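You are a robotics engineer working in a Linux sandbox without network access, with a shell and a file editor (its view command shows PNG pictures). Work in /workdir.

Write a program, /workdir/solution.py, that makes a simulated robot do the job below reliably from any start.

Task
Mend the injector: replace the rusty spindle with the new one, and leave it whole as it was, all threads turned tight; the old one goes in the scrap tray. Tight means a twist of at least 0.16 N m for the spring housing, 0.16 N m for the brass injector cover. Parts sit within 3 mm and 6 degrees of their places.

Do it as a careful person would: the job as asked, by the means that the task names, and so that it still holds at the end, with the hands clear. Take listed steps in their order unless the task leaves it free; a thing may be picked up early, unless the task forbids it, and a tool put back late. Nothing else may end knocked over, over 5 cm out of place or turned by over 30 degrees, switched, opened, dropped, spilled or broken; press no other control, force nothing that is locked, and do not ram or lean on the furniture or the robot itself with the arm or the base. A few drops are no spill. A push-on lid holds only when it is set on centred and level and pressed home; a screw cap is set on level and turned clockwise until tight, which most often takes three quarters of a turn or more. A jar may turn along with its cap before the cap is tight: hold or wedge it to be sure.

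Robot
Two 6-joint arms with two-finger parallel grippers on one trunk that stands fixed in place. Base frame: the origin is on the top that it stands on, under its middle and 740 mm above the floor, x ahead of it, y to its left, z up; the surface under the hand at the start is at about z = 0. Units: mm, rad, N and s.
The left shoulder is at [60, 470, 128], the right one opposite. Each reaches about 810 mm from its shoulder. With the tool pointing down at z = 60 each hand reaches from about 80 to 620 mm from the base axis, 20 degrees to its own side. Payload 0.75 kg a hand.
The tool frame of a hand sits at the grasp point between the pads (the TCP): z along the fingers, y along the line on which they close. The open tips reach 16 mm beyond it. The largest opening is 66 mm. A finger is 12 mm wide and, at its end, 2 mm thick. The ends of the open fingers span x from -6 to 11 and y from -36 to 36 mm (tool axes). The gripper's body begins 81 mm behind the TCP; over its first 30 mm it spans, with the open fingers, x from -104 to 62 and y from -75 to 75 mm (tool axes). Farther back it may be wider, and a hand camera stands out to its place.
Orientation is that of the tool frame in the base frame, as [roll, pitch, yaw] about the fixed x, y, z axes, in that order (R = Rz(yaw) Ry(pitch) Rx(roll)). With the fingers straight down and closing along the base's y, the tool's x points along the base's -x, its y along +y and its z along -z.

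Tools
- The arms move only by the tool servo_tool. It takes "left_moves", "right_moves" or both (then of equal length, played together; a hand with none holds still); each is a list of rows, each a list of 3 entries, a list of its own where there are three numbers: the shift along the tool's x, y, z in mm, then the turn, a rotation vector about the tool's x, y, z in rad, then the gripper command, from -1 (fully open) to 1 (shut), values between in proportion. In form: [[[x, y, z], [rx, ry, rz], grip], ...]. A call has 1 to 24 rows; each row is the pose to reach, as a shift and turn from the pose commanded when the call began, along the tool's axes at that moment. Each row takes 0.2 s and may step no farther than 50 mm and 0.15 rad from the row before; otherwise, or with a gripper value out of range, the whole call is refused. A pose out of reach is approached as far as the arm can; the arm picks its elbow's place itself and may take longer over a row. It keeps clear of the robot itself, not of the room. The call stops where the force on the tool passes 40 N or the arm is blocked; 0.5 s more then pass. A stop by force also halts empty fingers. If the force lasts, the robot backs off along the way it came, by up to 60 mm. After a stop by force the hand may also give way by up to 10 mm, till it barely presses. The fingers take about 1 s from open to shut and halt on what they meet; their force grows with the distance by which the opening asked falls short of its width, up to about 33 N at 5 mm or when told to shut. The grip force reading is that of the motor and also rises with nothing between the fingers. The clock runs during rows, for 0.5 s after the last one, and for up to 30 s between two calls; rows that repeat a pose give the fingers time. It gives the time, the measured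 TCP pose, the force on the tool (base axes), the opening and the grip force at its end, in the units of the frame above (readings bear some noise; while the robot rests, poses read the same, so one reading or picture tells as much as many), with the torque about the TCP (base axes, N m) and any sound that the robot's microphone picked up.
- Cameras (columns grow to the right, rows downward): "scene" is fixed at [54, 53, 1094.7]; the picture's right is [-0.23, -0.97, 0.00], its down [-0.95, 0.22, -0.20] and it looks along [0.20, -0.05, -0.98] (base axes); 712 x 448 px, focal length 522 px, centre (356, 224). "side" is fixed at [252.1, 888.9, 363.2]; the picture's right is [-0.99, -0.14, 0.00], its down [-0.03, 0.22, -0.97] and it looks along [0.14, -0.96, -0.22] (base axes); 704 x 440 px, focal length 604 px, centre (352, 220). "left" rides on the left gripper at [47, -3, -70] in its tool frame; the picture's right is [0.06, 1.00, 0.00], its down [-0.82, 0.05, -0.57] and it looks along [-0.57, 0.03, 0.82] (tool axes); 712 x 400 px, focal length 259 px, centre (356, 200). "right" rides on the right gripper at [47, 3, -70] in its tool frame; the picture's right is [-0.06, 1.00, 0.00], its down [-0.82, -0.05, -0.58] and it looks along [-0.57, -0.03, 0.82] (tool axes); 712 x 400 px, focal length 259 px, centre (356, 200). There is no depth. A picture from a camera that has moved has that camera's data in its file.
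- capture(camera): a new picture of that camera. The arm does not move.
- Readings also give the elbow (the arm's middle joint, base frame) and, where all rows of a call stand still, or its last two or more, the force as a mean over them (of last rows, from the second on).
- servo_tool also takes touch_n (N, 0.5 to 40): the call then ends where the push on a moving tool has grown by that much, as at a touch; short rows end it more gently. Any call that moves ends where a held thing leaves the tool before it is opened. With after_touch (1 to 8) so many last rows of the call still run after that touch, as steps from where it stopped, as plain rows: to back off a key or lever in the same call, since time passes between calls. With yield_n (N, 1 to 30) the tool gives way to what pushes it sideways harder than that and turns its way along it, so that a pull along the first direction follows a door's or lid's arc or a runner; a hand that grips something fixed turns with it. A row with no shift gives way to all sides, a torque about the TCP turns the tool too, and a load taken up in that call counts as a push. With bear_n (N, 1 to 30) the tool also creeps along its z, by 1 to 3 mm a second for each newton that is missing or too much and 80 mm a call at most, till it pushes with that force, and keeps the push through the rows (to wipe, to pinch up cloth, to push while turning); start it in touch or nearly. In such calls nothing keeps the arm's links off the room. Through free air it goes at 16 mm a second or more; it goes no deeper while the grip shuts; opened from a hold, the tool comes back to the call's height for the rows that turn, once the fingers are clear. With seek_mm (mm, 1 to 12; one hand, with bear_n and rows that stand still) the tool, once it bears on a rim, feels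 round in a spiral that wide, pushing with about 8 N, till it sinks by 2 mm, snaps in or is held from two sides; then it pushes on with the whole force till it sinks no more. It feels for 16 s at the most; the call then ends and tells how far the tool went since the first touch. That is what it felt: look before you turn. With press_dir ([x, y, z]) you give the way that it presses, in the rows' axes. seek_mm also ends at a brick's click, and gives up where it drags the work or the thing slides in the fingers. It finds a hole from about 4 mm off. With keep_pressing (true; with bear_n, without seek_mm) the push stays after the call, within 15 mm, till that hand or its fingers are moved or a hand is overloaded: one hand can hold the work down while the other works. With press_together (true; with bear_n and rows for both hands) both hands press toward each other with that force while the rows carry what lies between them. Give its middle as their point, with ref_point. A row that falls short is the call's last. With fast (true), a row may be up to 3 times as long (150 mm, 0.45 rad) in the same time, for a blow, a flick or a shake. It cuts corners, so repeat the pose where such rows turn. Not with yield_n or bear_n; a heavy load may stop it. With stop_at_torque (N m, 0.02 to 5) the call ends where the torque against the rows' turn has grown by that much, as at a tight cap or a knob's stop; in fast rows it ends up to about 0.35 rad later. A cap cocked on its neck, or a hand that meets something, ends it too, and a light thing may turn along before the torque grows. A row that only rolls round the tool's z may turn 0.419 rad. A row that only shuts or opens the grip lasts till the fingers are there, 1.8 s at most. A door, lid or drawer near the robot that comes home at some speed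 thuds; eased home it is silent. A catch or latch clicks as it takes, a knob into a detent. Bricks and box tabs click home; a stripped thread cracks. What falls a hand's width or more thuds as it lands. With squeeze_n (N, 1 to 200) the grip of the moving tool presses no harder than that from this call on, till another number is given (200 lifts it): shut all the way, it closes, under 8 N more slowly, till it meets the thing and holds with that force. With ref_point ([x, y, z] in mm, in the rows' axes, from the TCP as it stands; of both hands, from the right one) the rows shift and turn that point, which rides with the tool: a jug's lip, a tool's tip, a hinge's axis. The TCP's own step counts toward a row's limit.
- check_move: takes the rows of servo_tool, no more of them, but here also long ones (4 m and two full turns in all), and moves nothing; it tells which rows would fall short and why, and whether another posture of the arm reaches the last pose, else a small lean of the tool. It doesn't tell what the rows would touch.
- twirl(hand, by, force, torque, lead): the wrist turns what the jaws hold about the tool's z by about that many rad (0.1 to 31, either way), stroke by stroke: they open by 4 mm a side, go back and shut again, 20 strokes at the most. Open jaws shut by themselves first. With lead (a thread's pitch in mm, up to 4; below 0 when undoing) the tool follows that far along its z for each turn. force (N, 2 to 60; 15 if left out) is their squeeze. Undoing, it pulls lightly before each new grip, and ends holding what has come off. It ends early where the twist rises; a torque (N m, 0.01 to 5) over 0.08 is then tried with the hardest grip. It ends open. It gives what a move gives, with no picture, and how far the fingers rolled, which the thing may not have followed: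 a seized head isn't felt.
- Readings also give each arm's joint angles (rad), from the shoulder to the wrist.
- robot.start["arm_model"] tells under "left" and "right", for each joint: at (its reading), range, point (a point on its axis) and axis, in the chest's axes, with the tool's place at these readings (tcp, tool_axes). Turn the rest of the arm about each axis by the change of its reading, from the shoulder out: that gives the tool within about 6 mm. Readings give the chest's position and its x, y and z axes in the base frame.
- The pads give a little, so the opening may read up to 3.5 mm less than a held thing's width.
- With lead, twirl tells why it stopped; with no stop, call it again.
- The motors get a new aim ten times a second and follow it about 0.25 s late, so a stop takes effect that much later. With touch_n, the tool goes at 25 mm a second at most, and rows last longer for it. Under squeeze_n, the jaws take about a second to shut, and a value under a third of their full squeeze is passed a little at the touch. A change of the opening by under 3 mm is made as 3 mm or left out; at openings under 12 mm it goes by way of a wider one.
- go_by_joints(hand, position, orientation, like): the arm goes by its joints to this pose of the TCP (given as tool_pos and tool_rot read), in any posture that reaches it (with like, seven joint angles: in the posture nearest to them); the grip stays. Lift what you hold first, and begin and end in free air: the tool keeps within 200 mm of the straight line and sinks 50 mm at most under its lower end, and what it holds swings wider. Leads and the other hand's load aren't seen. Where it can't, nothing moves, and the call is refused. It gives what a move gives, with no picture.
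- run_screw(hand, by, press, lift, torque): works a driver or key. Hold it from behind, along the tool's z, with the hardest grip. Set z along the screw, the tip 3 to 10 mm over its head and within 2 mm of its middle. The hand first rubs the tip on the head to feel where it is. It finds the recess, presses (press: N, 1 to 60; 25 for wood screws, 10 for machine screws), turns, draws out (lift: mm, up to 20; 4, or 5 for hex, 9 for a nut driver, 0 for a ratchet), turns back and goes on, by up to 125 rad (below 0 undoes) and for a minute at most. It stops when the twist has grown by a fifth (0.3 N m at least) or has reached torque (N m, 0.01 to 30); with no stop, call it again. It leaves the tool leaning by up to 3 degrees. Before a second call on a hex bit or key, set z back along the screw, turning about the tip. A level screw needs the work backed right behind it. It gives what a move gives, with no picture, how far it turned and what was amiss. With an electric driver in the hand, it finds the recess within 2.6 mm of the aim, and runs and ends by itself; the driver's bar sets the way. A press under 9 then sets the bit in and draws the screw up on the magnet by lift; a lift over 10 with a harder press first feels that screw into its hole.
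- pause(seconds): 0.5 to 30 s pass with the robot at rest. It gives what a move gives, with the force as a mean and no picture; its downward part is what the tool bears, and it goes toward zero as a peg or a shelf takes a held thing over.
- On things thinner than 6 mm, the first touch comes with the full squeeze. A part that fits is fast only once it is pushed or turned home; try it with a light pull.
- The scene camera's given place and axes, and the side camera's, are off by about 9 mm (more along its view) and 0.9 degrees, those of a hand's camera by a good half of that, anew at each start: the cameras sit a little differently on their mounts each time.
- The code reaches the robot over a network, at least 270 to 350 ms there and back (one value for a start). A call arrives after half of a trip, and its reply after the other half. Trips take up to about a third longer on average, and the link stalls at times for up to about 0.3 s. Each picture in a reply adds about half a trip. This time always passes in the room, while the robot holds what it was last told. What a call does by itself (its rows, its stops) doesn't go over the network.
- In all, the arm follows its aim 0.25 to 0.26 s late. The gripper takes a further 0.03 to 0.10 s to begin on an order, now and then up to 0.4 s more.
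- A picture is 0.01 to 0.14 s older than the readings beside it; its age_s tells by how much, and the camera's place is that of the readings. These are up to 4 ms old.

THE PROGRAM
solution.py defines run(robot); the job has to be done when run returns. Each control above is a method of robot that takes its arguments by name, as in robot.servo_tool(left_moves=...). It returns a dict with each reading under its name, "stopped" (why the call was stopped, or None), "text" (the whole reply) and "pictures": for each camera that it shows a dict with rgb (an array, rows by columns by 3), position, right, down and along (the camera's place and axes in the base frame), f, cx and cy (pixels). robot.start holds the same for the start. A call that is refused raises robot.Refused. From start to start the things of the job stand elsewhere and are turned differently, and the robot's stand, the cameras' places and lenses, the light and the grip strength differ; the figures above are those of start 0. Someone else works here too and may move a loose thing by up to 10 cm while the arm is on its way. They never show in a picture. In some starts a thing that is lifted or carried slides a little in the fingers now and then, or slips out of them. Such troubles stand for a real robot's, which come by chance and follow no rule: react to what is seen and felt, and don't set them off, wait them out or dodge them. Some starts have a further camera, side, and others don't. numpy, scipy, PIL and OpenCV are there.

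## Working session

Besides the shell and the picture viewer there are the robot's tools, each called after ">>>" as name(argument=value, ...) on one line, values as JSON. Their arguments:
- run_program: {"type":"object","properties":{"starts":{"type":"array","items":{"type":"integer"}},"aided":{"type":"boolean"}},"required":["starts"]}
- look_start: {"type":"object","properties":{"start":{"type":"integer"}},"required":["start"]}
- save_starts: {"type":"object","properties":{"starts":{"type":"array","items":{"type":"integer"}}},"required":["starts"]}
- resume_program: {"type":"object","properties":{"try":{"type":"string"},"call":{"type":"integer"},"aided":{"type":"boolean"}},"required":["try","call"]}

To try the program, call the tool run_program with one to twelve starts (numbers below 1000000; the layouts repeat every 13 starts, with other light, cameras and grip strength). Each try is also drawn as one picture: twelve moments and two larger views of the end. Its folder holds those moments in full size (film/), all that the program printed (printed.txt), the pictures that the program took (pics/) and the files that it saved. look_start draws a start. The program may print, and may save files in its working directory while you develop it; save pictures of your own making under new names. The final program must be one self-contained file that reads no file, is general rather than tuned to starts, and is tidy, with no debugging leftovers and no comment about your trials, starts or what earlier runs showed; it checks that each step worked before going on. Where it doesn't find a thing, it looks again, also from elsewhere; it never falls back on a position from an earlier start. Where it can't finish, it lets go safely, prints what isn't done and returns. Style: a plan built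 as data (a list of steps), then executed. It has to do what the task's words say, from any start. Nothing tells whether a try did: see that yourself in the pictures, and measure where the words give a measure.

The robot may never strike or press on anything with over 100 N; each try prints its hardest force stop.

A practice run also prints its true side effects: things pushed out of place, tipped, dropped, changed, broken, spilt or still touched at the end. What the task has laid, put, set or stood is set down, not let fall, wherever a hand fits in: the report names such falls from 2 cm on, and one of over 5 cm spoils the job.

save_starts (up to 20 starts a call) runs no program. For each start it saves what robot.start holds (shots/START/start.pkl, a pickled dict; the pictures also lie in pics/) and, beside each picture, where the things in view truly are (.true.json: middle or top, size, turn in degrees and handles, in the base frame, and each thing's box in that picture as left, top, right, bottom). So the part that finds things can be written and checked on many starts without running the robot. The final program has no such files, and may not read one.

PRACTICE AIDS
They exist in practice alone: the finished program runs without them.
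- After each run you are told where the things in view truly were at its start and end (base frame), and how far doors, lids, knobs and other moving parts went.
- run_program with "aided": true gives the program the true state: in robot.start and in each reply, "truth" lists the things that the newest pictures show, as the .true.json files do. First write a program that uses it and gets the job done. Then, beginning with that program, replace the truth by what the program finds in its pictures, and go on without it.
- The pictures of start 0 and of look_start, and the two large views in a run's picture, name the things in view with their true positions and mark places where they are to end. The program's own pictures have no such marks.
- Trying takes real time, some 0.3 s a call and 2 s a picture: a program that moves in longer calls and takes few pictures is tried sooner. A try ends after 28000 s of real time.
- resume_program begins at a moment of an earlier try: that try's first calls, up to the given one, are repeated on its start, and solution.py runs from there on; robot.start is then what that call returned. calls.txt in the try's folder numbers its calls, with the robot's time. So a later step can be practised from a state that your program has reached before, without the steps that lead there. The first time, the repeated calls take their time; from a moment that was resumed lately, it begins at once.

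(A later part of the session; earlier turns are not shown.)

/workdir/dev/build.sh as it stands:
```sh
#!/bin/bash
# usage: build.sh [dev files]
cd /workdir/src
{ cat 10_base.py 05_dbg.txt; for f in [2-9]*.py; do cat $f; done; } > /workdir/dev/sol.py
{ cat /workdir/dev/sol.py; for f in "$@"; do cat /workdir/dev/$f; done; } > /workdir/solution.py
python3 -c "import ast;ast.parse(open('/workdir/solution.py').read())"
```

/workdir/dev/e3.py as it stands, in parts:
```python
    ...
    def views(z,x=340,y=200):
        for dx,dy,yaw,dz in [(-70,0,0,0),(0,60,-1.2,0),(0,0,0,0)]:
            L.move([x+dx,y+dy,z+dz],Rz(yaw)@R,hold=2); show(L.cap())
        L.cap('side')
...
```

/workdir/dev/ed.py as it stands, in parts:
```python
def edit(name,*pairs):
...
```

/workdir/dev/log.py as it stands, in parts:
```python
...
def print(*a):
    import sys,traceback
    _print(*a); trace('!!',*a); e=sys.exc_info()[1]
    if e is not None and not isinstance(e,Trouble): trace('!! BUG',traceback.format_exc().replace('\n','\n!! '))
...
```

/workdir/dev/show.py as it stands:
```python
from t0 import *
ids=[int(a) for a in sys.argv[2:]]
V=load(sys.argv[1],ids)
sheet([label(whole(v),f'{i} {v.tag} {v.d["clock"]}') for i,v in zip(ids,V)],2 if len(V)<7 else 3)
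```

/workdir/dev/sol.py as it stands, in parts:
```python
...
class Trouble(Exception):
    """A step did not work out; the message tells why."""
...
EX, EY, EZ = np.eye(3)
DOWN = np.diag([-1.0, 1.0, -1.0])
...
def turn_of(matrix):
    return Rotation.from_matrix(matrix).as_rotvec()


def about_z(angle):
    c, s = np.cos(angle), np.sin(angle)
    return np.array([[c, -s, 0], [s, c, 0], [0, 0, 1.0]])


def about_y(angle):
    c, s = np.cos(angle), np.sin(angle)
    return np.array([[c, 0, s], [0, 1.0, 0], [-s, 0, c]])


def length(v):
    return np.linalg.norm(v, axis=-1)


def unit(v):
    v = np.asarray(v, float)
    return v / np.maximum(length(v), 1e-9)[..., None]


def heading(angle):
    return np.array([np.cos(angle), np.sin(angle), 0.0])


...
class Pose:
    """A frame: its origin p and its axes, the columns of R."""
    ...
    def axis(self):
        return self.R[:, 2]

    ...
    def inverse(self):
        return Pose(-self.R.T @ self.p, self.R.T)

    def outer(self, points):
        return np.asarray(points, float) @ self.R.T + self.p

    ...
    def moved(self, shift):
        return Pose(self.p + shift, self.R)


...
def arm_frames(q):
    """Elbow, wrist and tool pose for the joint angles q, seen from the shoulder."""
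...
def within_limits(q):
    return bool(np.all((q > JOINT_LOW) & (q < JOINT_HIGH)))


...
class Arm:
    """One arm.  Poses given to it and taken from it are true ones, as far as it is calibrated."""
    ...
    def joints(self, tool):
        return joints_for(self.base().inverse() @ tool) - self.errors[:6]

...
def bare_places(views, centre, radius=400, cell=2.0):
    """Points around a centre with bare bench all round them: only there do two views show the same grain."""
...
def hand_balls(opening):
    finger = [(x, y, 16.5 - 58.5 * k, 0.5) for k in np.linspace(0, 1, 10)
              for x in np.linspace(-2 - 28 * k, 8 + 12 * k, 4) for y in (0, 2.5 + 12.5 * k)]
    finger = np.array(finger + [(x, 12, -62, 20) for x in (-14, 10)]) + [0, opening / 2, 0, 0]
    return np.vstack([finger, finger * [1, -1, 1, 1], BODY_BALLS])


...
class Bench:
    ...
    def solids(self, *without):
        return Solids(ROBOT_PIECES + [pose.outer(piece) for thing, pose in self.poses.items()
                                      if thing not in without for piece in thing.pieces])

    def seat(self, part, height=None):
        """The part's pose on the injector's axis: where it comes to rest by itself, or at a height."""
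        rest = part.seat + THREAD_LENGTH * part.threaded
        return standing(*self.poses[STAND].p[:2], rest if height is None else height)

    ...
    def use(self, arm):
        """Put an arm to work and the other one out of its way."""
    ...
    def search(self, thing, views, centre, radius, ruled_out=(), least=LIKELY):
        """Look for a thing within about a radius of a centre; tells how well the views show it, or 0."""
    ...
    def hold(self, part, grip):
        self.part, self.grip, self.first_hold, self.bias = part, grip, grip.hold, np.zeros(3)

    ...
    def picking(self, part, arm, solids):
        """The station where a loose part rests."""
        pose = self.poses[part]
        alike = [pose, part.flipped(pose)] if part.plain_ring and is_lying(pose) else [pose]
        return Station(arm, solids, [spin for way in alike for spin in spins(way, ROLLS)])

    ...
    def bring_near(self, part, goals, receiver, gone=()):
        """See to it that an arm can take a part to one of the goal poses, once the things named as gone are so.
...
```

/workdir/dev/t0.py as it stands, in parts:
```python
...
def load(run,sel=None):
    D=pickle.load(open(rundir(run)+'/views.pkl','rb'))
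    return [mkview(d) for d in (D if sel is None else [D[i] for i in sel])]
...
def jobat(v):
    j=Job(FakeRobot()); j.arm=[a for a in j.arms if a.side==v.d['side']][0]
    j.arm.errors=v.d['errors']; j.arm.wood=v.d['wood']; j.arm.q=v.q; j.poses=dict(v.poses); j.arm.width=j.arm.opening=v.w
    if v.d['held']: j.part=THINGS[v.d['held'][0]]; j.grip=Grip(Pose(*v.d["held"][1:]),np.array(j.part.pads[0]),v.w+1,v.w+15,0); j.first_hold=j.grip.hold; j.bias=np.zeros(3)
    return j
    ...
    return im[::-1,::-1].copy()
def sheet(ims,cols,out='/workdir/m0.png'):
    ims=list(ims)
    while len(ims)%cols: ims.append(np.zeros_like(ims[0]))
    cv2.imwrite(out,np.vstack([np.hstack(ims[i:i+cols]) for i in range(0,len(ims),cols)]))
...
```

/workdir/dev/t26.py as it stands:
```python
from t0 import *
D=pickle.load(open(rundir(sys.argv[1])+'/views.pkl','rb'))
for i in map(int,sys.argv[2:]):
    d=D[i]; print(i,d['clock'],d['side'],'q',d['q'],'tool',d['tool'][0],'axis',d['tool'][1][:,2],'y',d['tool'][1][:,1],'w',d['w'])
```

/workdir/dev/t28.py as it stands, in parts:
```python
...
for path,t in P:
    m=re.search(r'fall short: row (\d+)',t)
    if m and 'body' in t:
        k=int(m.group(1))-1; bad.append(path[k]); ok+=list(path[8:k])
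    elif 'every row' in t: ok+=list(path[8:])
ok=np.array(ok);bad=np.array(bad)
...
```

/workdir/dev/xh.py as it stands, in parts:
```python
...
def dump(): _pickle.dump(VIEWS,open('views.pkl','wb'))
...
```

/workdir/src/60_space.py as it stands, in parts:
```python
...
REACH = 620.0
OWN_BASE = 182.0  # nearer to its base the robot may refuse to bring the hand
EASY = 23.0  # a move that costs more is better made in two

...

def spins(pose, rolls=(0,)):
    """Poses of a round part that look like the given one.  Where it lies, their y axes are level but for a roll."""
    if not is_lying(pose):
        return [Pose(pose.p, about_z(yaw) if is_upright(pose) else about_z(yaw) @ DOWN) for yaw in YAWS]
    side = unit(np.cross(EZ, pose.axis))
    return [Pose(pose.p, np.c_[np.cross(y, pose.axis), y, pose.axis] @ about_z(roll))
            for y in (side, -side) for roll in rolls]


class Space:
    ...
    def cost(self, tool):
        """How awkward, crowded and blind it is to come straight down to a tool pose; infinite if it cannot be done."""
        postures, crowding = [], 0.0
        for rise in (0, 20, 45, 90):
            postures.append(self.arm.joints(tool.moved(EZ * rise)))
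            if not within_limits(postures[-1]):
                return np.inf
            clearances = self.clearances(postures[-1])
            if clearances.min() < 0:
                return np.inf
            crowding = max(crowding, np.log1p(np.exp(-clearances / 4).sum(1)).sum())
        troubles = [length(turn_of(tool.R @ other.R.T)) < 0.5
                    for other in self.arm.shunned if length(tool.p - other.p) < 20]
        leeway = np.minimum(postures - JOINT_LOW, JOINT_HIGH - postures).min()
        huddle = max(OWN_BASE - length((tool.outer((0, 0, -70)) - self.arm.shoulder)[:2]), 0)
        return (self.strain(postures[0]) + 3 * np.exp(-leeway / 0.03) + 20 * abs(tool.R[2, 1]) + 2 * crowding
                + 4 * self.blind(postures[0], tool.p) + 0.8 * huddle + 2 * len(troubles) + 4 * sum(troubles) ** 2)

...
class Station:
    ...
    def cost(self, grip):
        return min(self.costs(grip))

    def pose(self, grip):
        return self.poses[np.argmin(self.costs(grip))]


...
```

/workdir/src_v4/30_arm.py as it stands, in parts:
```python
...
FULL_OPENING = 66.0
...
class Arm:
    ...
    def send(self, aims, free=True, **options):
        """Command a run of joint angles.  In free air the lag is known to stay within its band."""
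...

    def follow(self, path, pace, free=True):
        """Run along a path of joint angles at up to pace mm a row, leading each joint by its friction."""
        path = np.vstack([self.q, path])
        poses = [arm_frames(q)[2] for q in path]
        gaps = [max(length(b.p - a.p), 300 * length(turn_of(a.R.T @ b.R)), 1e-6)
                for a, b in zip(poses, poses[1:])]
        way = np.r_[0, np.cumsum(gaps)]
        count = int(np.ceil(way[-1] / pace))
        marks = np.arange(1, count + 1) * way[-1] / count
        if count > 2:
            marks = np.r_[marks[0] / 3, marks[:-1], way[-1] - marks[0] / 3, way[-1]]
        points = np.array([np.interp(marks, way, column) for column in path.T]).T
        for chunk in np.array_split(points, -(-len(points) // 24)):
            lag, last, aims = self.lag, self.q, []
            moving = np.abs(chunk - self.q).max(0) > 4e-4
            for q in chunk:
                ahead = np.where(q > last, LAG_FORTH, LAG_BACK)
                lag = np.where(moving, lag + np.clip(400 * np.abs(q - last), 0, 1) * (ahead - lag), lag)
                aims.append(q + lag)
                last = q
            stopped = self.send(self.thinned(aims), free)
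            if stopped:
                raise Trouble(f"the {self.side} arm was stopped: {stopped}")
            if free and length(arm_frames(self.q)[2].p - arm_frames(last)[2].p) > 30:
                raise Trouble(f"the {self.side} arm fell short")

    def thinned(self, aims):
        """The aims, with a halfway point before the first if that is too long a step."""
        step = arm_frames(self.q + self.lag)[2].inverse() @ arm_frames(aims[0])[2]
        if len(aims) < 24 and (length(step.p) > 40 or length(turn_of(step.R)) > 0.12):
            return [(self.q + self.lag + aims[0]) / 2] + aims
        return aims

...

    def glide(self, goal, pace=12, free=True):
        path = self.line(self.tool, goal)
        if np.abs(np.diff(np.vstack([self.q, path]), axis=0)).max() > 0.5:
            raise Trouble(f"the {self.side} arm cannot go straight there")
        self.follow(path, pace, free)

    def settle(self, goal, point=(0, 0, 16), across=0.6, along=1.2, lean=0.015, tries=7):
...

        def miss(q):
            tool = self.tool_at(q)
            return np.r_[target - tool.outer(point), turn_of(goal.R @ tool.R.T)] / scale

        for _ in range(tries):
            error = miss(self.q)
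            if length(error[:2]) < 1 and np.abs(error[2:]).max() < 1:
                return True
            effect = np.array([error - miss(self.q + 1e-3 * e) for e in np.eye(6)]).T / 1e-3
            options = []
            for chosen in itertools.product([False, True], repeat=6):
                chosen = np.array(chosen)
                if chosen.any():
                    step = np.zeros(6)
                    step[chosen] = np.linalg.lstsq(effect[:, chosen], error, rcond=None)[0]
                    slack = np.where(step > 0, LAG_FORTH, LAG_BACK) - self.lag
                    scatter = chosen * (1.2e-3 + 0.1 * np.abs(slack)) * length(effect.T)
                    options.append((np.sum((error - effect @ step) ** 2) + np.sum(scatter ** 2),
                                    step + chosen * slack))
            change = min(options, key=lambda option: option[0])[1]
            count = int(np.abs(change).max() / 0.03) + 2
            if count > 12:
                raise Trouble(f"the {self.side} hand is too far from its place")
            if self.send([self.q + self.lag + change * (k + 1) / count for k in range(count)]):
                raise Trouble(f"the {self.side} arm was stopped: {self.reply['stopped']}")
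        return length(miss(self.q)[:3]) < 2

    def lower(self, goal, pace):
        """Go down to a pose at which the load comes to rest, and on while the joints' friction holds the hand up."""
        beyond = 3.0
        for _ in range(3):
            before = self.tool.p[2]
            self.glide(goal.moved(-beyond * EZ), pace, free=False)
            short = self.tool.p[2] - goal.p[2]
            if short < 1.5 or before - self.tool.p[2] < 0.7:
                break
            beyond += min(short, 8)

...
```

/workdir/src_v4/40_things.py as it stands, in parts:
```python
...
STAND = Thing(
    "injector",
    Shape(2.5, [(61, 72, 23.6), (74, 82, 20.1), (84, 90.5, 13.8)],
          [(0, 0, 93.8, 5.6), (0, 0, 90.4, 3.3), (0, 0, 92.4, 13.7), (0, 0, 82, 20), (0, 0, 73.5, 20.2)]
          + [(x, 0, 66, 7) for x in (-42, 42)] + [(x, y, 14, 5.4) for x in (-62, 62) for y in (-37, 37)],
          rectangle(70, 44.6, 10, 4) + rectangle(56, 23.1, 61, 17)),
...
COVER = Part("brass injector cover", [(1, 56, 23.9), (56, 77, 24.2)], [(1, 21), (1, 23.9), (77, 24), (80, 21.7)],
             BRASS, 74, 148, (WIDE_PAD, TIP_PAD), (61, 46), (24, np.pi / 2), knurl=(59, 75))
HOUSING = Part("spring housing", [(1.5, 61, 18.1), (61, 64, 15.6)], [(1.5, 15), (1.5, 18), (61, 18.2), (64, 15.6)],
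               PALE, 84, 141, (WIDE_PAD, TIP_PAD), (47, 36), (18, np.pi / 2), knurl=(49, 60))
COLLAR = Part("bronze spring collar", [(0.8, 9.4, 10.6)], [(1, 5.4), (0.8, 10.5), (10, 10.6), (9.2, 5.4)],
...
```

View /workdir/runs/029_start67/film.png

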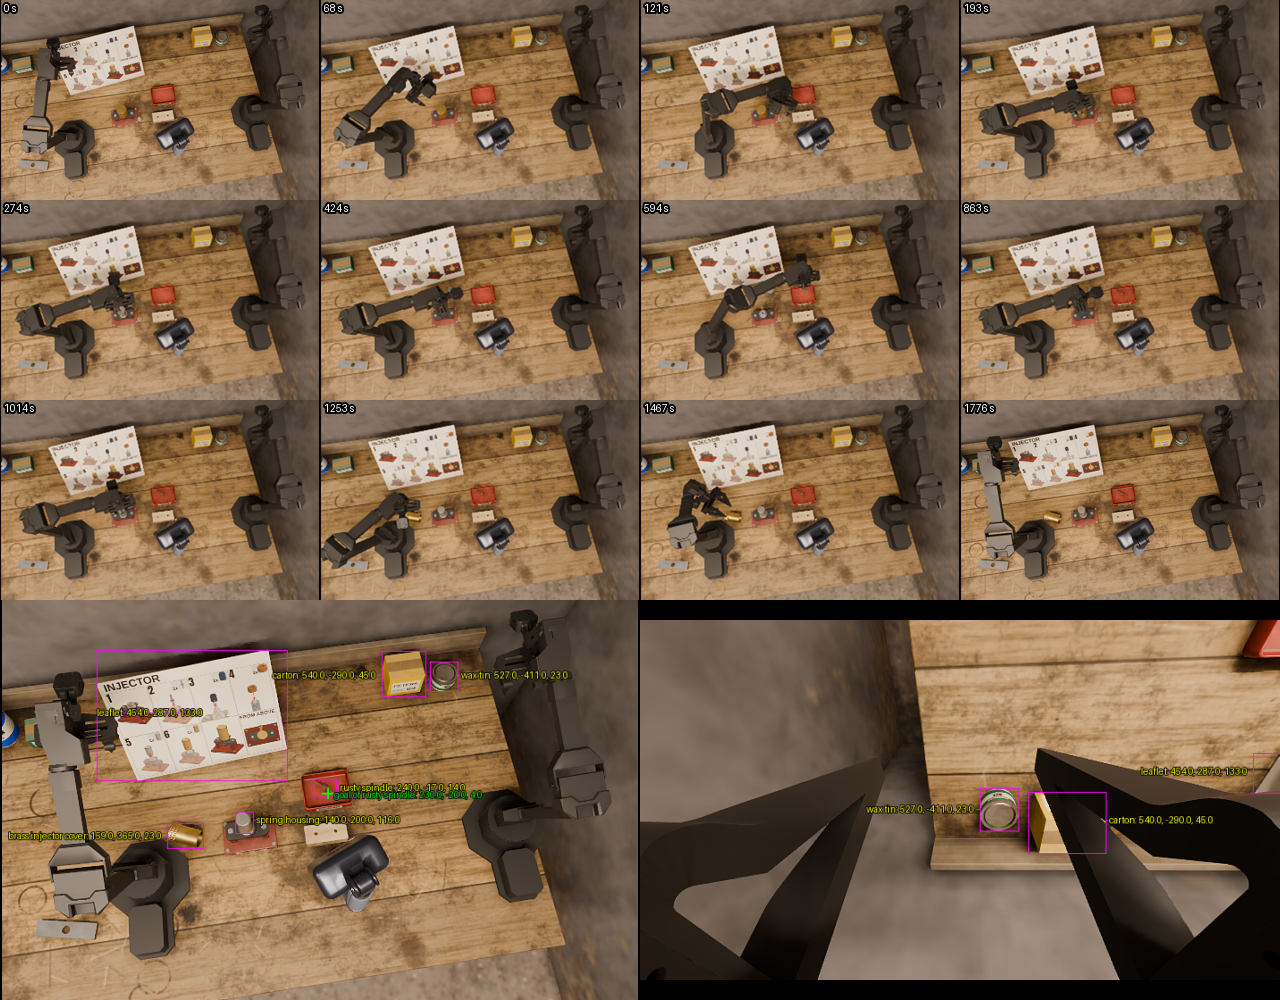

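```bash
cd /workdir/dev; cat > probe3.py <<'EOF'

def run(robot):
    import re
    arm=Arm(robot,'left'); rng=np.random.default_rng(int(abs(arm.q[0])*1e5)); out=[]
    origin=arm_frames(arm.q)[2].inverse()
    while len(out)<2500:
        r=rng.uniform(70,230); a=rng.uniform(-1.2,0.6); z=rng.uniform(10,90) if rng.random()<0.8 else rng.uniform(90,220)
        R=about_z(rng.uniform(0,6.28))@about_y(rng.uniform(0,1.4)*(rng.random()<0.9))@DOWN@about_z(rng.uniform(0,6.28))
        tool=Pose(np.r_[arm.shoulder[:2]+r*heading(a)[:2],z],R)
        q=arm.joints(tool)
        if not within_limits(q) or abs(q[5])>2.3: continue
        far=tool.moved(heading(a)*130); q1=arm.joints(far)
        if not within_limits(q1) or abs(q1-q).max()>1.2: continue
        path=np.vstack([np.linspace(arm.q,q1,5)[1:],[arm.joints(tool.moved(heading(a)*d)) for d in np.linspace(114,0,20)]])
        poses=[origin@arm_frames(p)[2] for p in path]
        g=float(rng.choice([-1,0.5]))
        rows=[[p.p.tolist(),turn_of(p.R).tolist(),g] for p in poses]
        try: t=robot.check_move(left_moves=rows)['text']
        except Exception as e: t='REFUSED %s'%e
        out.append((path,t,g))
    _pickle.dump(out,open('probe.pkl','wb'))
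EOF
./build.sh probe3.py
```

```text
(no output)
```

>>> run_program(starts=[0], aided=true)

```text
start 0: the program ran to its end; ended at 794 s after 2500 calls; force stops 0; side effects: none; picture: runs/031_start0/film.png
truly, at the start (base frame, mm): new spindle middle [286.0, 129.0, 38.0], turned 158.0 degrees; brass injector cover middle [340.0, 200.0, 114.0], turned -90.0 degrees; scrap tray top [430.0, -20.0, 4.0], turned -90.0 degrees; leaflet middle [664.0, 179.0, 133.0], turned -107.0 degrees
truly, at the end (base frame, mm): new spindle middle [286.0, 129.0, 38.0], turned 158.0 degrees; brass injector cover middle [340.0, 200.0, 114.0], turned -90.0 degrees; scrap tray top [430.0, -20.0, 4.0], turned -90.0 degrees; leaflet middle [664.0, 179.0, 133.0], turned -107.0 degrees
```

```bash
cd /workdir/dev; ./build.sh log.py; cat > t30.py <<'EOF'
from t0 import *
import re,collections
P=pickle.load(open('/workdir/runs/031_start0/probe.pkl','rb'))
C=collections.Counter(re.sub(r'[-\d., \[\]]+',' ',t)[:80] for _,t,_ in P)
for k,v in C.most_common(): print(v,k)
E=[];G=[]
for path,t,g in P:
    m=re.search(r'fall short: row (\d+)',t)
    if m and "body" in t.split(';')[0]:
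        k=int(m.group(1))-1
        if k>4: E.append((path[k]+path[k-1])/2); G.append(g)
E=np.array(E); np.save('/tmp/E.npy',E); print(len(E))
F=np.array([p[-1] for p,t,g in P if 'every row' in t]); np.save('/tmp/F.npy',F)
T=[arm_frames(q)[2] for q in E]
rad=np.array([[length(t.outer((0,0,z))[:2]) for z in (16,0,-30,-60,-90,-130,-200)]+[t.p[2]+128, t.axis@unit(t.p*[1,1,0]), abs(t.R[:,1]@unit(t.p*[1,1,0])),t.R[:,0]@unit(t.p*[1,1,0])] for t in T])
import matplotlib; matplotlib.use('Agg'); import matplotlib.pyplot as plt
fig,ax=plt.subplots(2,3,figsize=(15,9))
for a,(i,j,c) in zip(ax.ravel(),[(8,1,7),(8,1,9),(8,4,9),(7,1,8),(10,1,8),(8,3,7)]):
    s=a.scatter(rad[:,i],rad[:,j],c=rad[:,c],s=6); a.set_title(f'x={i} y={j} c={c}'); plt.colorbar(s)
plt.tight_layout(); plt.savefig('/workdir/m0.png',dpi=80)
EOF
python3 t30.py
```

```text
1388 every row is in reach
1051 left hand would fall short: row (row : the arm would meet the robot's body; shor
60 left hand would fall short: row (row : joint at its end ( is at the shoulder); s
1 left hand would fall short: row (row : the arm can't take that pose from this po
1039Traceback (most recent call last):
  File "/workdir/dev/t30.py", line 16, in <module>
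    import matplotlib; matplotlib.use('Agg'); import matplotlib.pyplot as plt
    ^^^^^^^^^^^^^^^^^
ModuleNotFoundError: No module named 'matplotlib'
```

```bash
cd /workdir/dev; sed -i '/^import matplotlib/,$d' t30.py; cat >> t30.py <<'EOF'
def scat(x,y,c,t):
    im=np.full((420,500,3),255,np.uint8); n=lambda v:(v-v.min())/(np.ptp(v)+1e-9)
    col=cv2.applyColorMap(np.uint8(255*n(c))[:,None],cv2.COLORMAP_JET)[:,0]
    for u,v,k in zip(20+460*n(x),400-370*n(y),col): cv2.circle(im,(int(u),int(v)),2,tuple(map(int,k)),-1)
    cv2.putText(im,f'{t} x {x.min():.1f}..{x.max():.1f} y {y.min():.0f}..{y.max():.0f} c {c.min():.1f}..{c.max():.1f}',(4,14),0,0.42,(0,0,0),1); return im
sheet([scat(rad[:,i],rad[:,j],rad[:,c],f'{i},{j},{c}') for i,j,c in [(8,1,7),(8,1,9),(8,4,9),(7,1,8),(10,1,8),(8,3,7)]],3)
EOF
python3 t30.py >/dev/null
```

```text
(no output)
```

View /workdir/m0.png

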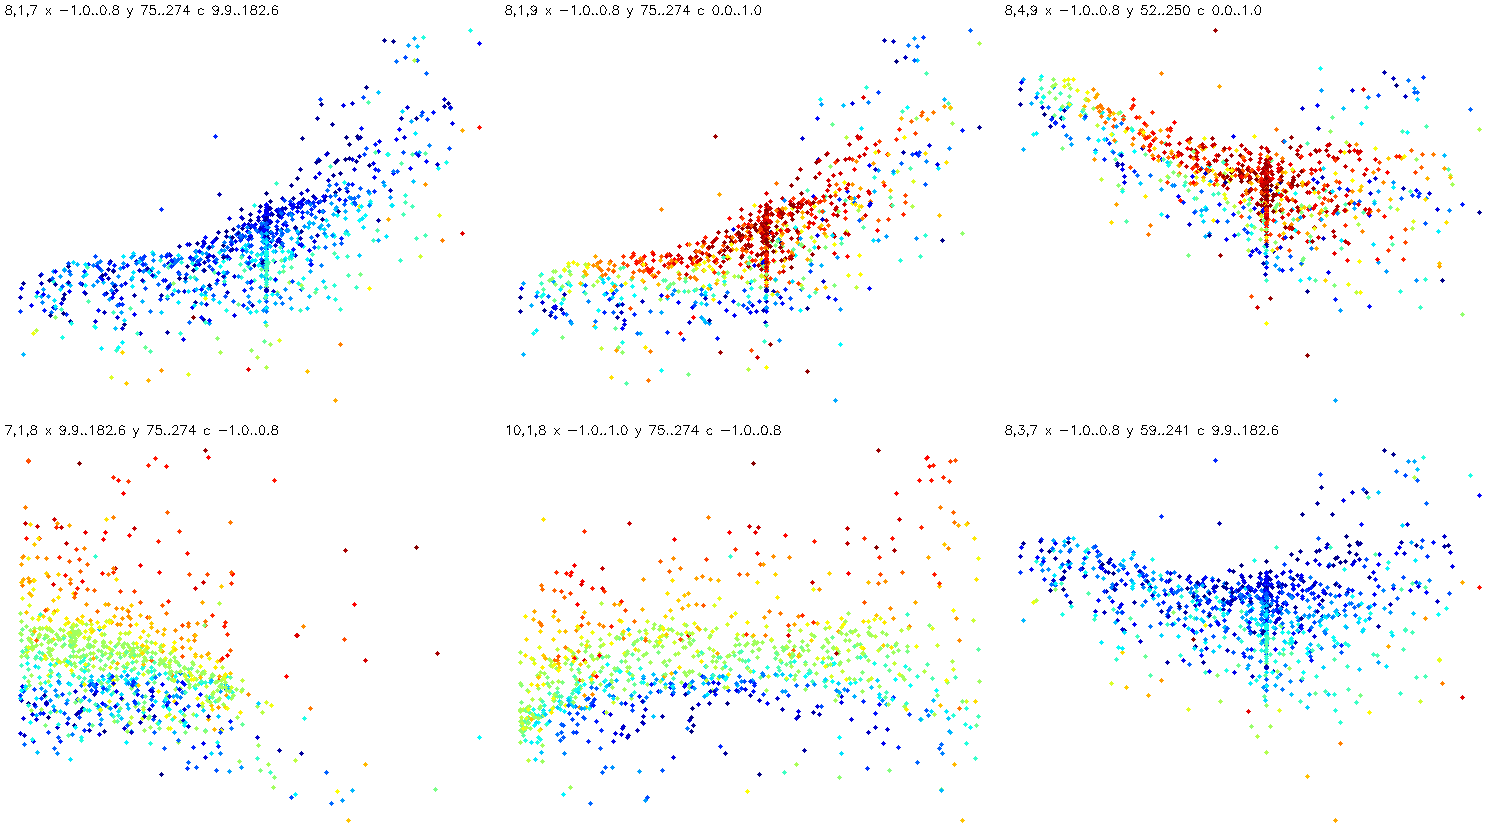

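```bash
cd /workdir/dev; cat > t31.py <<'EOF'
from t0 import *
E=np.load('/tmp/E.npy'); F=np.load('/tmp/F.npy')
TE=[arm_frames(q)[2].moved(128*EZ) for q in E]; TF=[arm_frames(q)[2].moved(128*EZ) for q in F]
def pts(T,op):
    B=hand_balls(op); c=np.array([t.outer(B[:,:3]) for t in T]); return np.hypot(c[...,0],c[...,1]),c[...,2],B[:,3],c
def clear(x,r,z,rad):
    R0,z0,R1,z1,R2,z2=x
    n=unit([z1-z0,R0-R1]); cone=np.maximum(np.maximum((r-R0)*n[0]+(z-z0)*n[1],r-R0),z-z1)
    return np.minimum(cone,np.maximum(r-R2,z-z2))-rad
for op in (30,50,66,80,100):
    r,z,rad,c=pts(TE,op); rf,zf,_,_=pts(TF,op)
    s=least_squares(lambda x:np.r_[clear(x,r,z,rad).min(1),np.minimum(clear(x,rf,zf,rad).min(1),0)],[130,20,70,110,70,170],loss='soft_l1',f_scale=3)
    e=clear(s.x,r,z,rad).min(1); print(op,s.x,np.percentile(e,[1,5,25,50,75,95,99]),(clear(s.x,rf,zf,rad).min(1)<0).mean())
    if op==66:
        d=clear(s.x,r,z,rad); k=d.argmin(1); az=np.degrees(np.arctan2(c[np.arange(len(k)),k,1],c[np.arange(len(k)),k,0]))
        for a in range(-90,50,10): m=(az>a)&(az<=a+10); print('   ',a,m.sum(),np.percentile(e[m],[10,50,90]) if m.any() else '')
        B=hand_balls(op)
        for b in np.unique(k):
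            if (k==b).sum()>8: print('      ',B[b],(k==b).sum(),np.percentile(e[k==b],[10,50,90]))
EOF
python3 t31.py
```

```text
30 [117.17  47.53  89.26 106.78  66.7  154.5 ] [-30.81 -19.62  -6.8    1.09   7.74  17.86  22.53] 0.07997118155619597
50 [113.4   76.58   5.23  76.58  46.17 148.02] [-26.29 -16.63  -4.54   0.82   5.53  11.32  17.09] 0.045389048991354465
66 [   108.68     80.58 -56556.14     80.54     42.84    147.34] [-22.14 -13.56  -3.97   0.6    3.87   8.42  16.47] 0.04178674351585014
    -90 1 [-5.31 -5.31 -5.31]
    -80 14 [-11.38  -5.3    2.14]
    -70 43 [-6.95 -0.53  4.36]
    -60 79 [-4.4   0.38  5.48]
    -50 84 [-7.88  2.09  7.17]
    -40 105 [-9.28  2.26  7.81]
    -30 122 [-9.87  1.37  6.53]
    -20 94 [-8.47 -0.34  3.73]
    -10 114 [-11.94  -2.94   3.1 ]
    0 102 [-13.66  -3.42   3.71]
    10 120 [-8.08  0.98  5.91]
    20 83 [-9.59  3.8   8.57]
    30 47 [-4.39  5.07 14.51]
    40 27 [-5.1   4.08 36.06]
       [-2.  35.5 16.5  0.5] 22 [-7.28 -0.6   5.09]
       [ 8.  33.  16.5  0.5] 20 [-3.46  1.99  7.02]
       [ 8.  35.5 16.5  0.5] 71 [-5.14  2.61  5.83]
       [-8.22 38.28  3.5   0.5 ] 9 [-7.25  0.4   6.23]
       [10.67 38.28  3.5   0.5 ] 10 [-0.16  3.47  6.75]
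       [12.   39.67 -3.    0.5 ] 9 [-0.9   3.76  4.84]
       [13.33 41.06 -9.5   0.5 ] 13 [1.53 2.06 6.41]
       [-20.67  43.83 -22.5    0.5 ] 13 [0.15 5.44 8.81]
       [ 16.    43.83 -22.5    0.5 ] 9 [4.12 6.67 9.49]
       [-23.78  45.22 -29.     0.5 ] 11 [-5.11  3.95  6.56]
       [ 18.67  46.61 -35.5    0.5 ] 9 [ 3.79  5.79 10.27]
       [-14.  45. -62.  20.] 50 [-5.03 -0.4   6.02]
       [ 10.  45. -62.  20.] 80 [-4.82  1.64  8.09]
       [ -2.  -33.   16.5   0.5] 9 [-3.11  1.25  4.79]
       [ -2.  -35.5  16.5   0.5] 23 [-5.44  1.    5.4 ]
       [  8.  -33.   16.5   0.5] 21 [-6.86 -0.55  4.84]
       [  8.  -35.5  16.5   0.5] 62 [-9.8   0.29  3.79]
       [ 12.   -39.67  -3.     0.5 ] 10 [1.31 3.85 7.2 ]
       [ 13.33 -41.06  -9.5    0.5 ] 10 [-1.81  1.76  5.04]
       [ 14.67 -42.44 -16.     0.5 ] 14 [-3.52  1.08  6.18]
       [-23.78 -45.22 -29.     0.5 ] 9 [-1.98  4.61  8.6 ]
       [ 17.33 -45.22 -29.     0.5 ] 11 [ 1.94  4.84 11.26]
       [ 18.67 -46.61 -35.5    0.5 ] 10 [1.41 5.53 8.46]
       [-14. -45. -62.  20.] 53 [-6.75 -0.59  5.92]
       [ 10. -45. -62.  20.] 65 [-4.28  0.11  5.73]
       [-20. -64. -92.  20.] 10 [-10.85  -0.93   1.77]
       [-20.  64. -92.  20.] 23 [-7.98 -5.24  1.21]
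       [ 20. -64. -92.  20.] 24 [-14.72  -5.28   3.38]
       [ 20.  64. -92.  20.] 43 [-16.04  -6.63   4.98]
       [ 48.   0. -86.  24.] 55 [-11.4   -7.75   0.67]
       [  42.    0. -115.   26.] 11 [-22.37 -13.58   4.54]
       [ -95.  -15. -125.   30.] 23 [-24.13  -9.45   0.87]
       [ -95.   15. -125.   30.] 33 [-20.25 -11.67  -0.42]
80 [105.59  31.55 132.86  80.09  39.59 144.25] [-17.29 -10.87  -3.83   0.4    3.77   8.67  18.56] 0.035302593659942365
100 [101.18  82.51 101.18  82.44  41.99 138.21] [-17.1  -11.43  -2.39   0.04   2.87  11.79  20.08] 0.03890489913544669
```

```bash
cd /workdir/dev; python3 t26.py 029_start69 46 47 48 49 50 51; grep -a "~reply" ../runs/029_start69/log.txt | head -1; awk '$2>436 && $2<505' ../runs/029_start69/calls.txt | tr '\n' ';'; python3 show.py 029_start69 47 48 49 50; python3 - <<'EOF'
import pickle
D=pickle.load(open('/workdir/runs/029_start69/views.pkl','rb'))
print({n:p[0].round() for n,p in D[48]['poses'].items()}, D[48]['errors'])
EOF
```

```text
46 433.4 left q [-1.3  -0.24  2.01  0.    1.36 -0.  ] tool [137.45 200.87 177.79] axis [ 0.  0. -1.] y [0.97 0.26 0.  ] w 19.5
47 437.6 left q [-0.98 -0.55  2.46 -0.03  1.2   0.06] tool [156.98 317.83 118.26] axis [-0.01 -0.02 -1.  ] y [ 0.87  0.5  -0.02] w 19.5
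48 454.4 left q [-0.94 -0.47  2.4  -0.02  1.19  0.36] tool [176.62 307.42 119.38] axis [-0.01 -0.01 -1.  ] y [ 0.97  0.26 -0.01] w 19.5
49 471.4 left q [-0.94 -0.49  2.42 -0.    1.15 -0.16] tool [179.46 307.99 118.35] axis [ 0.02 -0.04 -1.  ] y [ 0.71  0.7  -0.01] w 19.5
50 492.7 left q [-0.98 -0.55  2.46 -0.02  1.23  1.37] tool [154.58 323.51 118.51] axis [-0.02  0.01 -1.  ] y [ 0.7  -0.71 -0.02] w 19.5
51 508.6 left q [-0.88 -0.62  2.47 -0.1   1.26  1.51] tool [152.56 330.21 126.46] axis [-0.06 -0.07 -1.  ] y [ 0.69 -0.72  0.  ] w 35.3
   ~reply 445.80 stopped in row 8 (left hand): the force on the tool passed its limit at 40 N (the readings are from after the stop); the commanded pose is now the measured one ['stops so far: 1, the hardest at 40 N', 'stopped in row 8 (left hand): the force on the tool passed its limit at 40 N (the readings are from after the stop); the commanded pose is now the measured one']
197 437.6 s servo_tool;198 438.0 s capture;199 441.3 s servo_tool;200 442.8 s servo_tool;201 445.8 s servo_tool;202 447.2 s servo_tool;203 451.4 s servo_tool;204 454.4 s servo_tool;205 454.8 s capture;206 458.1 s servo_tool;207 459.6 s servo_tool;208 462.3 s servo_tool;209 463.6 s servo_tool;210 467.7 s servo_tool;211 471.4 s servo_tool;212 471.8 s capture;213 475.1 s servo_tool;214 476.6 s servo_tool;215 479.5 s servo_tool;216 480.8 s servo_tool;217 484.9 s servo_tool;218 489.2 s servo_tool;219 492.7 s servo_tool;220 493.1 s capture;221 496.4 s servo_tool;222 497.8 s servo_tool;223 499.9 s servo_tool;224 502.0 s servo_tool;225 503.2 s servo_tool;226 504.7 s servo_tool;{'leaflet': array([315., 293.,   2.]), 'scrap tray': array([229., -18.,   2.]), 'brass injector cover': array([357.,  -1.,  -0.]), 'injector': array([137., 201.,   1.]), 'spindle block': array([108.,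   2.,   1.]), 'new spindle': array([139., 125.,   1.]), 'rusty spindle': array([137., 201.,  64.]), 'blue pressure spring': array([137., 201., 105.]), 'bronze spring collar': array([157., 320., 102.]), 'spring housing': array([218.,  92.,   0.])} [ 6.85284873e-05 -3.29308801e-03 -6.38523682e-03  5.12826823e-03
  2.55529152e-02  1.50590085e-02  1.09652342e-02 -5.23086221e-03
  1.72837702e-03 -2.29367643e+00 -1.08022050e+00  2.86593648e+00
  3.48180775e-03  5.12814291e-03  0.00000000e+00  0.00000000e+00]
```

View /workdir/m0.png

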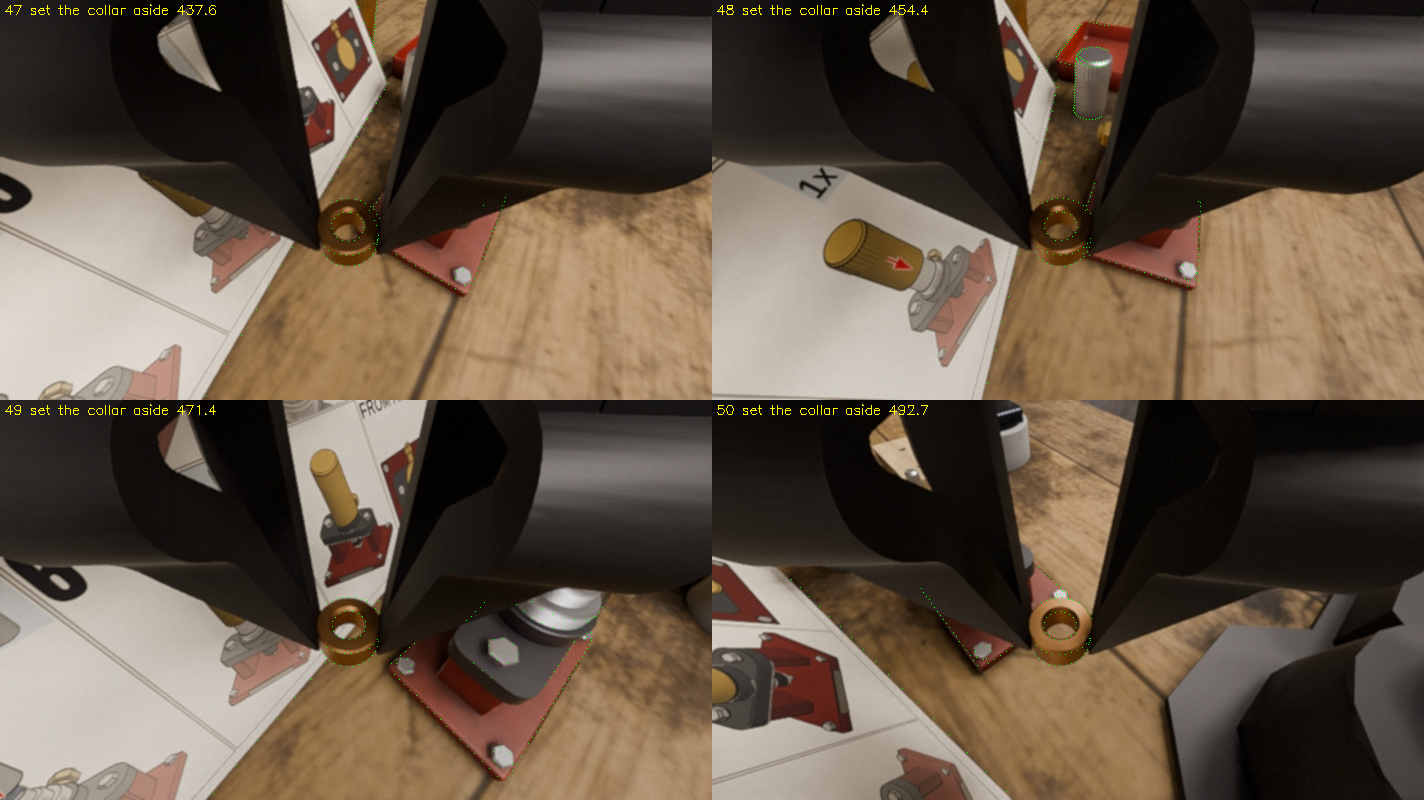

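```bash
cd /workdir; cat > solution.py <<'EOF'
def run(robot):
    r = robot.start
    print(r["left_tool_pos"], r["left_ft_force"])
    for k in range(2):
        r = robot.servo_tool(left_moves=[[[0, 0, 2.5 * (i + 1)], [0, 0, 0], 1] for i in range(8)], touch_n=18)
        print(r["left_tool_pos"], r["left_ft_force"], repr(r["stopped"]))
    r = robot.pause(seconds=1)
    print(r["left_tool_pos"], r["left_ft_force"])
EOF
```

```text
(no output)
```

>>> resume_program(try="029_start69", call=200, aided=true)

```text
start 69: the program ran to its end; ended at 448 s after 3 calls; force stops 0; side effects: inj collar is still touched; picture: runs/032_start69/film.png
truly, at the start (base frame, mm): new spindle middle [142.0, 124.0, 38.0], turned -27.0 degrees; brass injector cover middle [140.0, 200.0, 114.0], turned -90.0 degrees; scrap tray top [230.0, -20.0, 4.0], turned -90.0 degrees; leaflet middle [320.0, 292.0, 133.0], turned -78.0 degrees; wax tin middle [527.0, -411.0, 23.0], turned -83.0 degrees; carton middle [540.0, -290.0, 45.0], turned -90.0 degrees
truly, at the end (base frame, mm): new spindle middle [142.0, 124.0, 38.0], turned -27.0 degrees; blue pressure spring middle [140.0, 201.0, 118.0], turned -90.0 degrees; spring housing middle [220.0, 91.0, 32.0], turned -57.0 degrees; brass injector cover middle [359.0, -2.0, 40.0], turned -44.0 degrees; rusty spindle middle [140.0, 200.0, 102.0], turned -91.0 degrees; scrap tray top [230.0, -20.0, 4.0], turned -90.0 degrees; leaflet middle [320.0, 292.0, 133.0], turned -78.0 degrees; spindle block middle [110.0, 0.0, 15.0], turned -90.0 degrees; scrap tray middle [230.0, -20.0, 14.0], turned -90.0 degrees; wax tin middle [527.0, -411.0, 23.0], turned -83.0 degrees; carton middle [540.0, -290.0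, 45.0], turned -90.0 degrees
[159.0, 314.3, 25.5] [-0.9, -0.6, 3.0]
[161.0, 313.1, 15.9] [0.6, -0.8, -0.4] "stopped in row 6 (left hand): the force on the tool changed by as much as was asked; the commanded pose now lies on the row's line, as far along as the tool got"
[161.2, 312.6, 16.0] [-0.8, 0.5, 2.6] "stopped in row 3 (left hand): the force on the tool changed by as much as was asked; the commanded pose now lies on the row's line, as far along as the tool got"
[161.0, 312.8, 16.0] [-1.3, 0.8, -1.5]
```

```bash
cd /workdir/dev; cat > e_tmp.py <<'EOF'
from ed import edit
edit('30_arm.py',
"    def follow(self, path, pace, free=True):\n", "    def follow(self, path, pace, free=True, **options):\n",
"""            stopped = self.send(self.thinned(aims), free)
            if stopped:
""",
"""            stopped = self.send(self.thinned(aims), free, **options)
            if stopped and "as was asked" in stopped:
                return
            if stopped:
""",
"    def glide(self, goal, pace=12, free=True):\n", "    def glide(self, goal, pace=12, free=True, **options):\n",
"        self.follow(path, pace, free)\n", "        self.follow(path, pace, free, **options)\n",
"                return True\n            effect", "                return\n            effect",
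"        return length(miss(self.q)[:3]) < 2\n", "",
"""        for _ in range(3):
            before = self.tool.p[2]
            self.glide(goal.moved(-beyond * EZ), pace, free=False)
""",
"""        for again in range(3):
            before = self.tool.p[2]
            self.glide(goal.moved(-beyond * EZ), pace, free=False, touch_n=20)
""",
"if short < 1.5 or before - self.tool.p[2] < 0.7:", "if short < 1.5 or again and before - self.tool.p[2] < 0.7:",
)
edit('60_space.py',
"OWN_BASE = 182.0  # nearer to its base the robot may refuse to bring the hand\n", "",
"""def spins(pose""",
"""OPEN_HAND = hand_balls(FULL_OPENING)


def base_gap(q):
    \"\"\"How far the open hand is from the room round the arm's base, which the robot refuses to enter.\"\"\"
    x, y, z = arm_frames(q)[2].outer(OPEN_HAND[:, :3]).T
    return (np.maximum(np.hypot(x, y) - 109, z + 47) - OPEN_HAND[:, 3]).min()


def spins(pose""",
"""        huddle = max(OWN_BASE - length((tool.outer((0, 0, -70)) - self.arm.shoulder)[:2]), 0)
""", "",
"""        postures, crowding = [], 0.0
""",
"""        postures, crowding = [], 0.0
""",
"""        troubles = [length""",
"""        gap = base_gap(postures[0])
        if gap < -6:
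            return np.inf
        troubles = [length""",
"+ 0.8 * huddle + 2 * len(troubles) + 4 * sum(troubles) ** 2)", "+ 2 * max(12 - gap, 0)\n                + 2 * len(troubles) + 4 * sum(troubles) ** 2)")
edit('40_things.py', "(61, 46)", "(61, 46, 28)", "(47, 36)", "(47, 36, 22)")
EOF
python3 e_tmp.py && ./build.sh log.py && cat > t32.py <<'EOF'
from t0 import *
v=load('029_start67',[151])[0]; j=jobat(v); j.bare=bare_places(load('029_start67',range(0,21)),j.poses[STAND].p)
st=j.picking(COVER,j.arm,j.solids(COVER))
t=time.time()
for g in sorted(COVER.grips,key=lambda g:g.handicap+st.cost(g))[:12]:
    tool=st.pose(g)@g.hold.inverse(); q=j.arm.joints(tool); print('%.1f %.1f'%(g.handicap,st.cost(g)),q,'gap %.0f'%base_gap(q),g.hold.p,tool.axis)
def stop(*a): raise Trouble('take')
j.take=stop
try: j.bring_near(COVER,spins(j.seat(COVER)),j.arm)
except Trouble as e: print(e)
print(time.time()-t)
for i in (151,155,159,167,171,174,175,179): 
    d=load('029_start67',[i])[0]; print(i,[round(base_gap(j.arm.joints(d.tool.moved(-k*EZ))),1) for k in (0,20,40)],d.tool.p[2].round())
EOF
python3 t32.py
```

```text
24.0 14.1 [-0.61 -0.14  2.51 -0.23  1.18  1.37] gap 11 [-24.93   0.    13.48] [-0.39  0.07 -0.92]
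23.3 18.5 [-0.48 -0.15  2.54 -0.34  1.16  1.55] gap 9 [-24.32   0.    17.63] [-0.43 -0.08 -0.9 ]
28.3 18.3 [-0.72 -0.11  2.48 -0.11  1.21 -1.91] gap 9 [30.91  0.    9.28] [-0.34  0.21 -0.92]
29.5 17.9 [-0.84 -0.06  2.44 -0.02  1.25 -2.05] gap 10 [30.27  0.    5.14] [-0.29  0.35 -0.89]
34.5 13.2 [-0.61 -0.14  2.51 -0.23  1.18  1.37] gap 11 [-24.93   0.    13.48] [-0.39  0.07 -0.92]
22.5 25.9 [-0.34 -0.15  2.57 -0.45  1.17  1.73] gap 6 [-23.1    0.    21.65] [-0.46 -0.22 -0.86]
19.0 30.2 [-0.51  0.02  2.42 -0.21  1.32  1.46] gap 6 [-42.88   0.    14.75] [-0.55  0.12 -0.82]
33.0 17.1 [-0.33  0.02  2.47 -0.43  1.3   1.68] gap 13 [-23.1    0.    21.65] [-0.61 -0.17 -0.77]
33.8 17.0 [-0.45  0.01  2.44 -0.34  1.3   1.55] gap 17 [-24.32   0.    17.63] [-0.59 -0.03 -0.81]
18.3 32.4 [-0.39 -0.16  2.55 -0.3   1.18  1.61] gap 3 [-41.88   0.    21.57] [-0.43 -0.08 -0.9 ]
22.0 29.8 [-0.48  0.01  2.43 -0.2   1.32 -1.66] gap 6 [48.88  0.   14.75] [-0.55  0.12 -0.82]
27.0 25.2 [-0.59 -0.14  2.51 -0.22  1.18 -1.75] gap 6 [30.93  0.   13.48] [-0.39  0.07 -0.92]
relay brass injector cover left [277.44 183.31  24.  ] [0. 1. 0.] 80.12
take
17.780717372894287
151 [np.float64(5.2), np.float64(-6.1), np.float64(-19.4)] 69.0
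155 [np.float64(7.4), np.float64(3.3), np.float64(-1.0)] 73.0
159 [np.float64(5.5), np.float64(-3.7), np.float64(-8.4)] 80.0
167 [np.float64(7.2), np.float64(2.2), np.float64(-0.3)] 74.0
171 [np.float64(8.2), np.float64(-4.1), np.float64(-20.0)] 81.0
174 [np.float64(6.2), np.float64(6.2), np.float64(6.4)] 68.0
175 [np.float64(6.6), np.float64(6.8), np.float64(7.0)] 56.0
179 [np.float64(5.7), np.float64(-4.6), np.float64(-11.1)] 78.0
```

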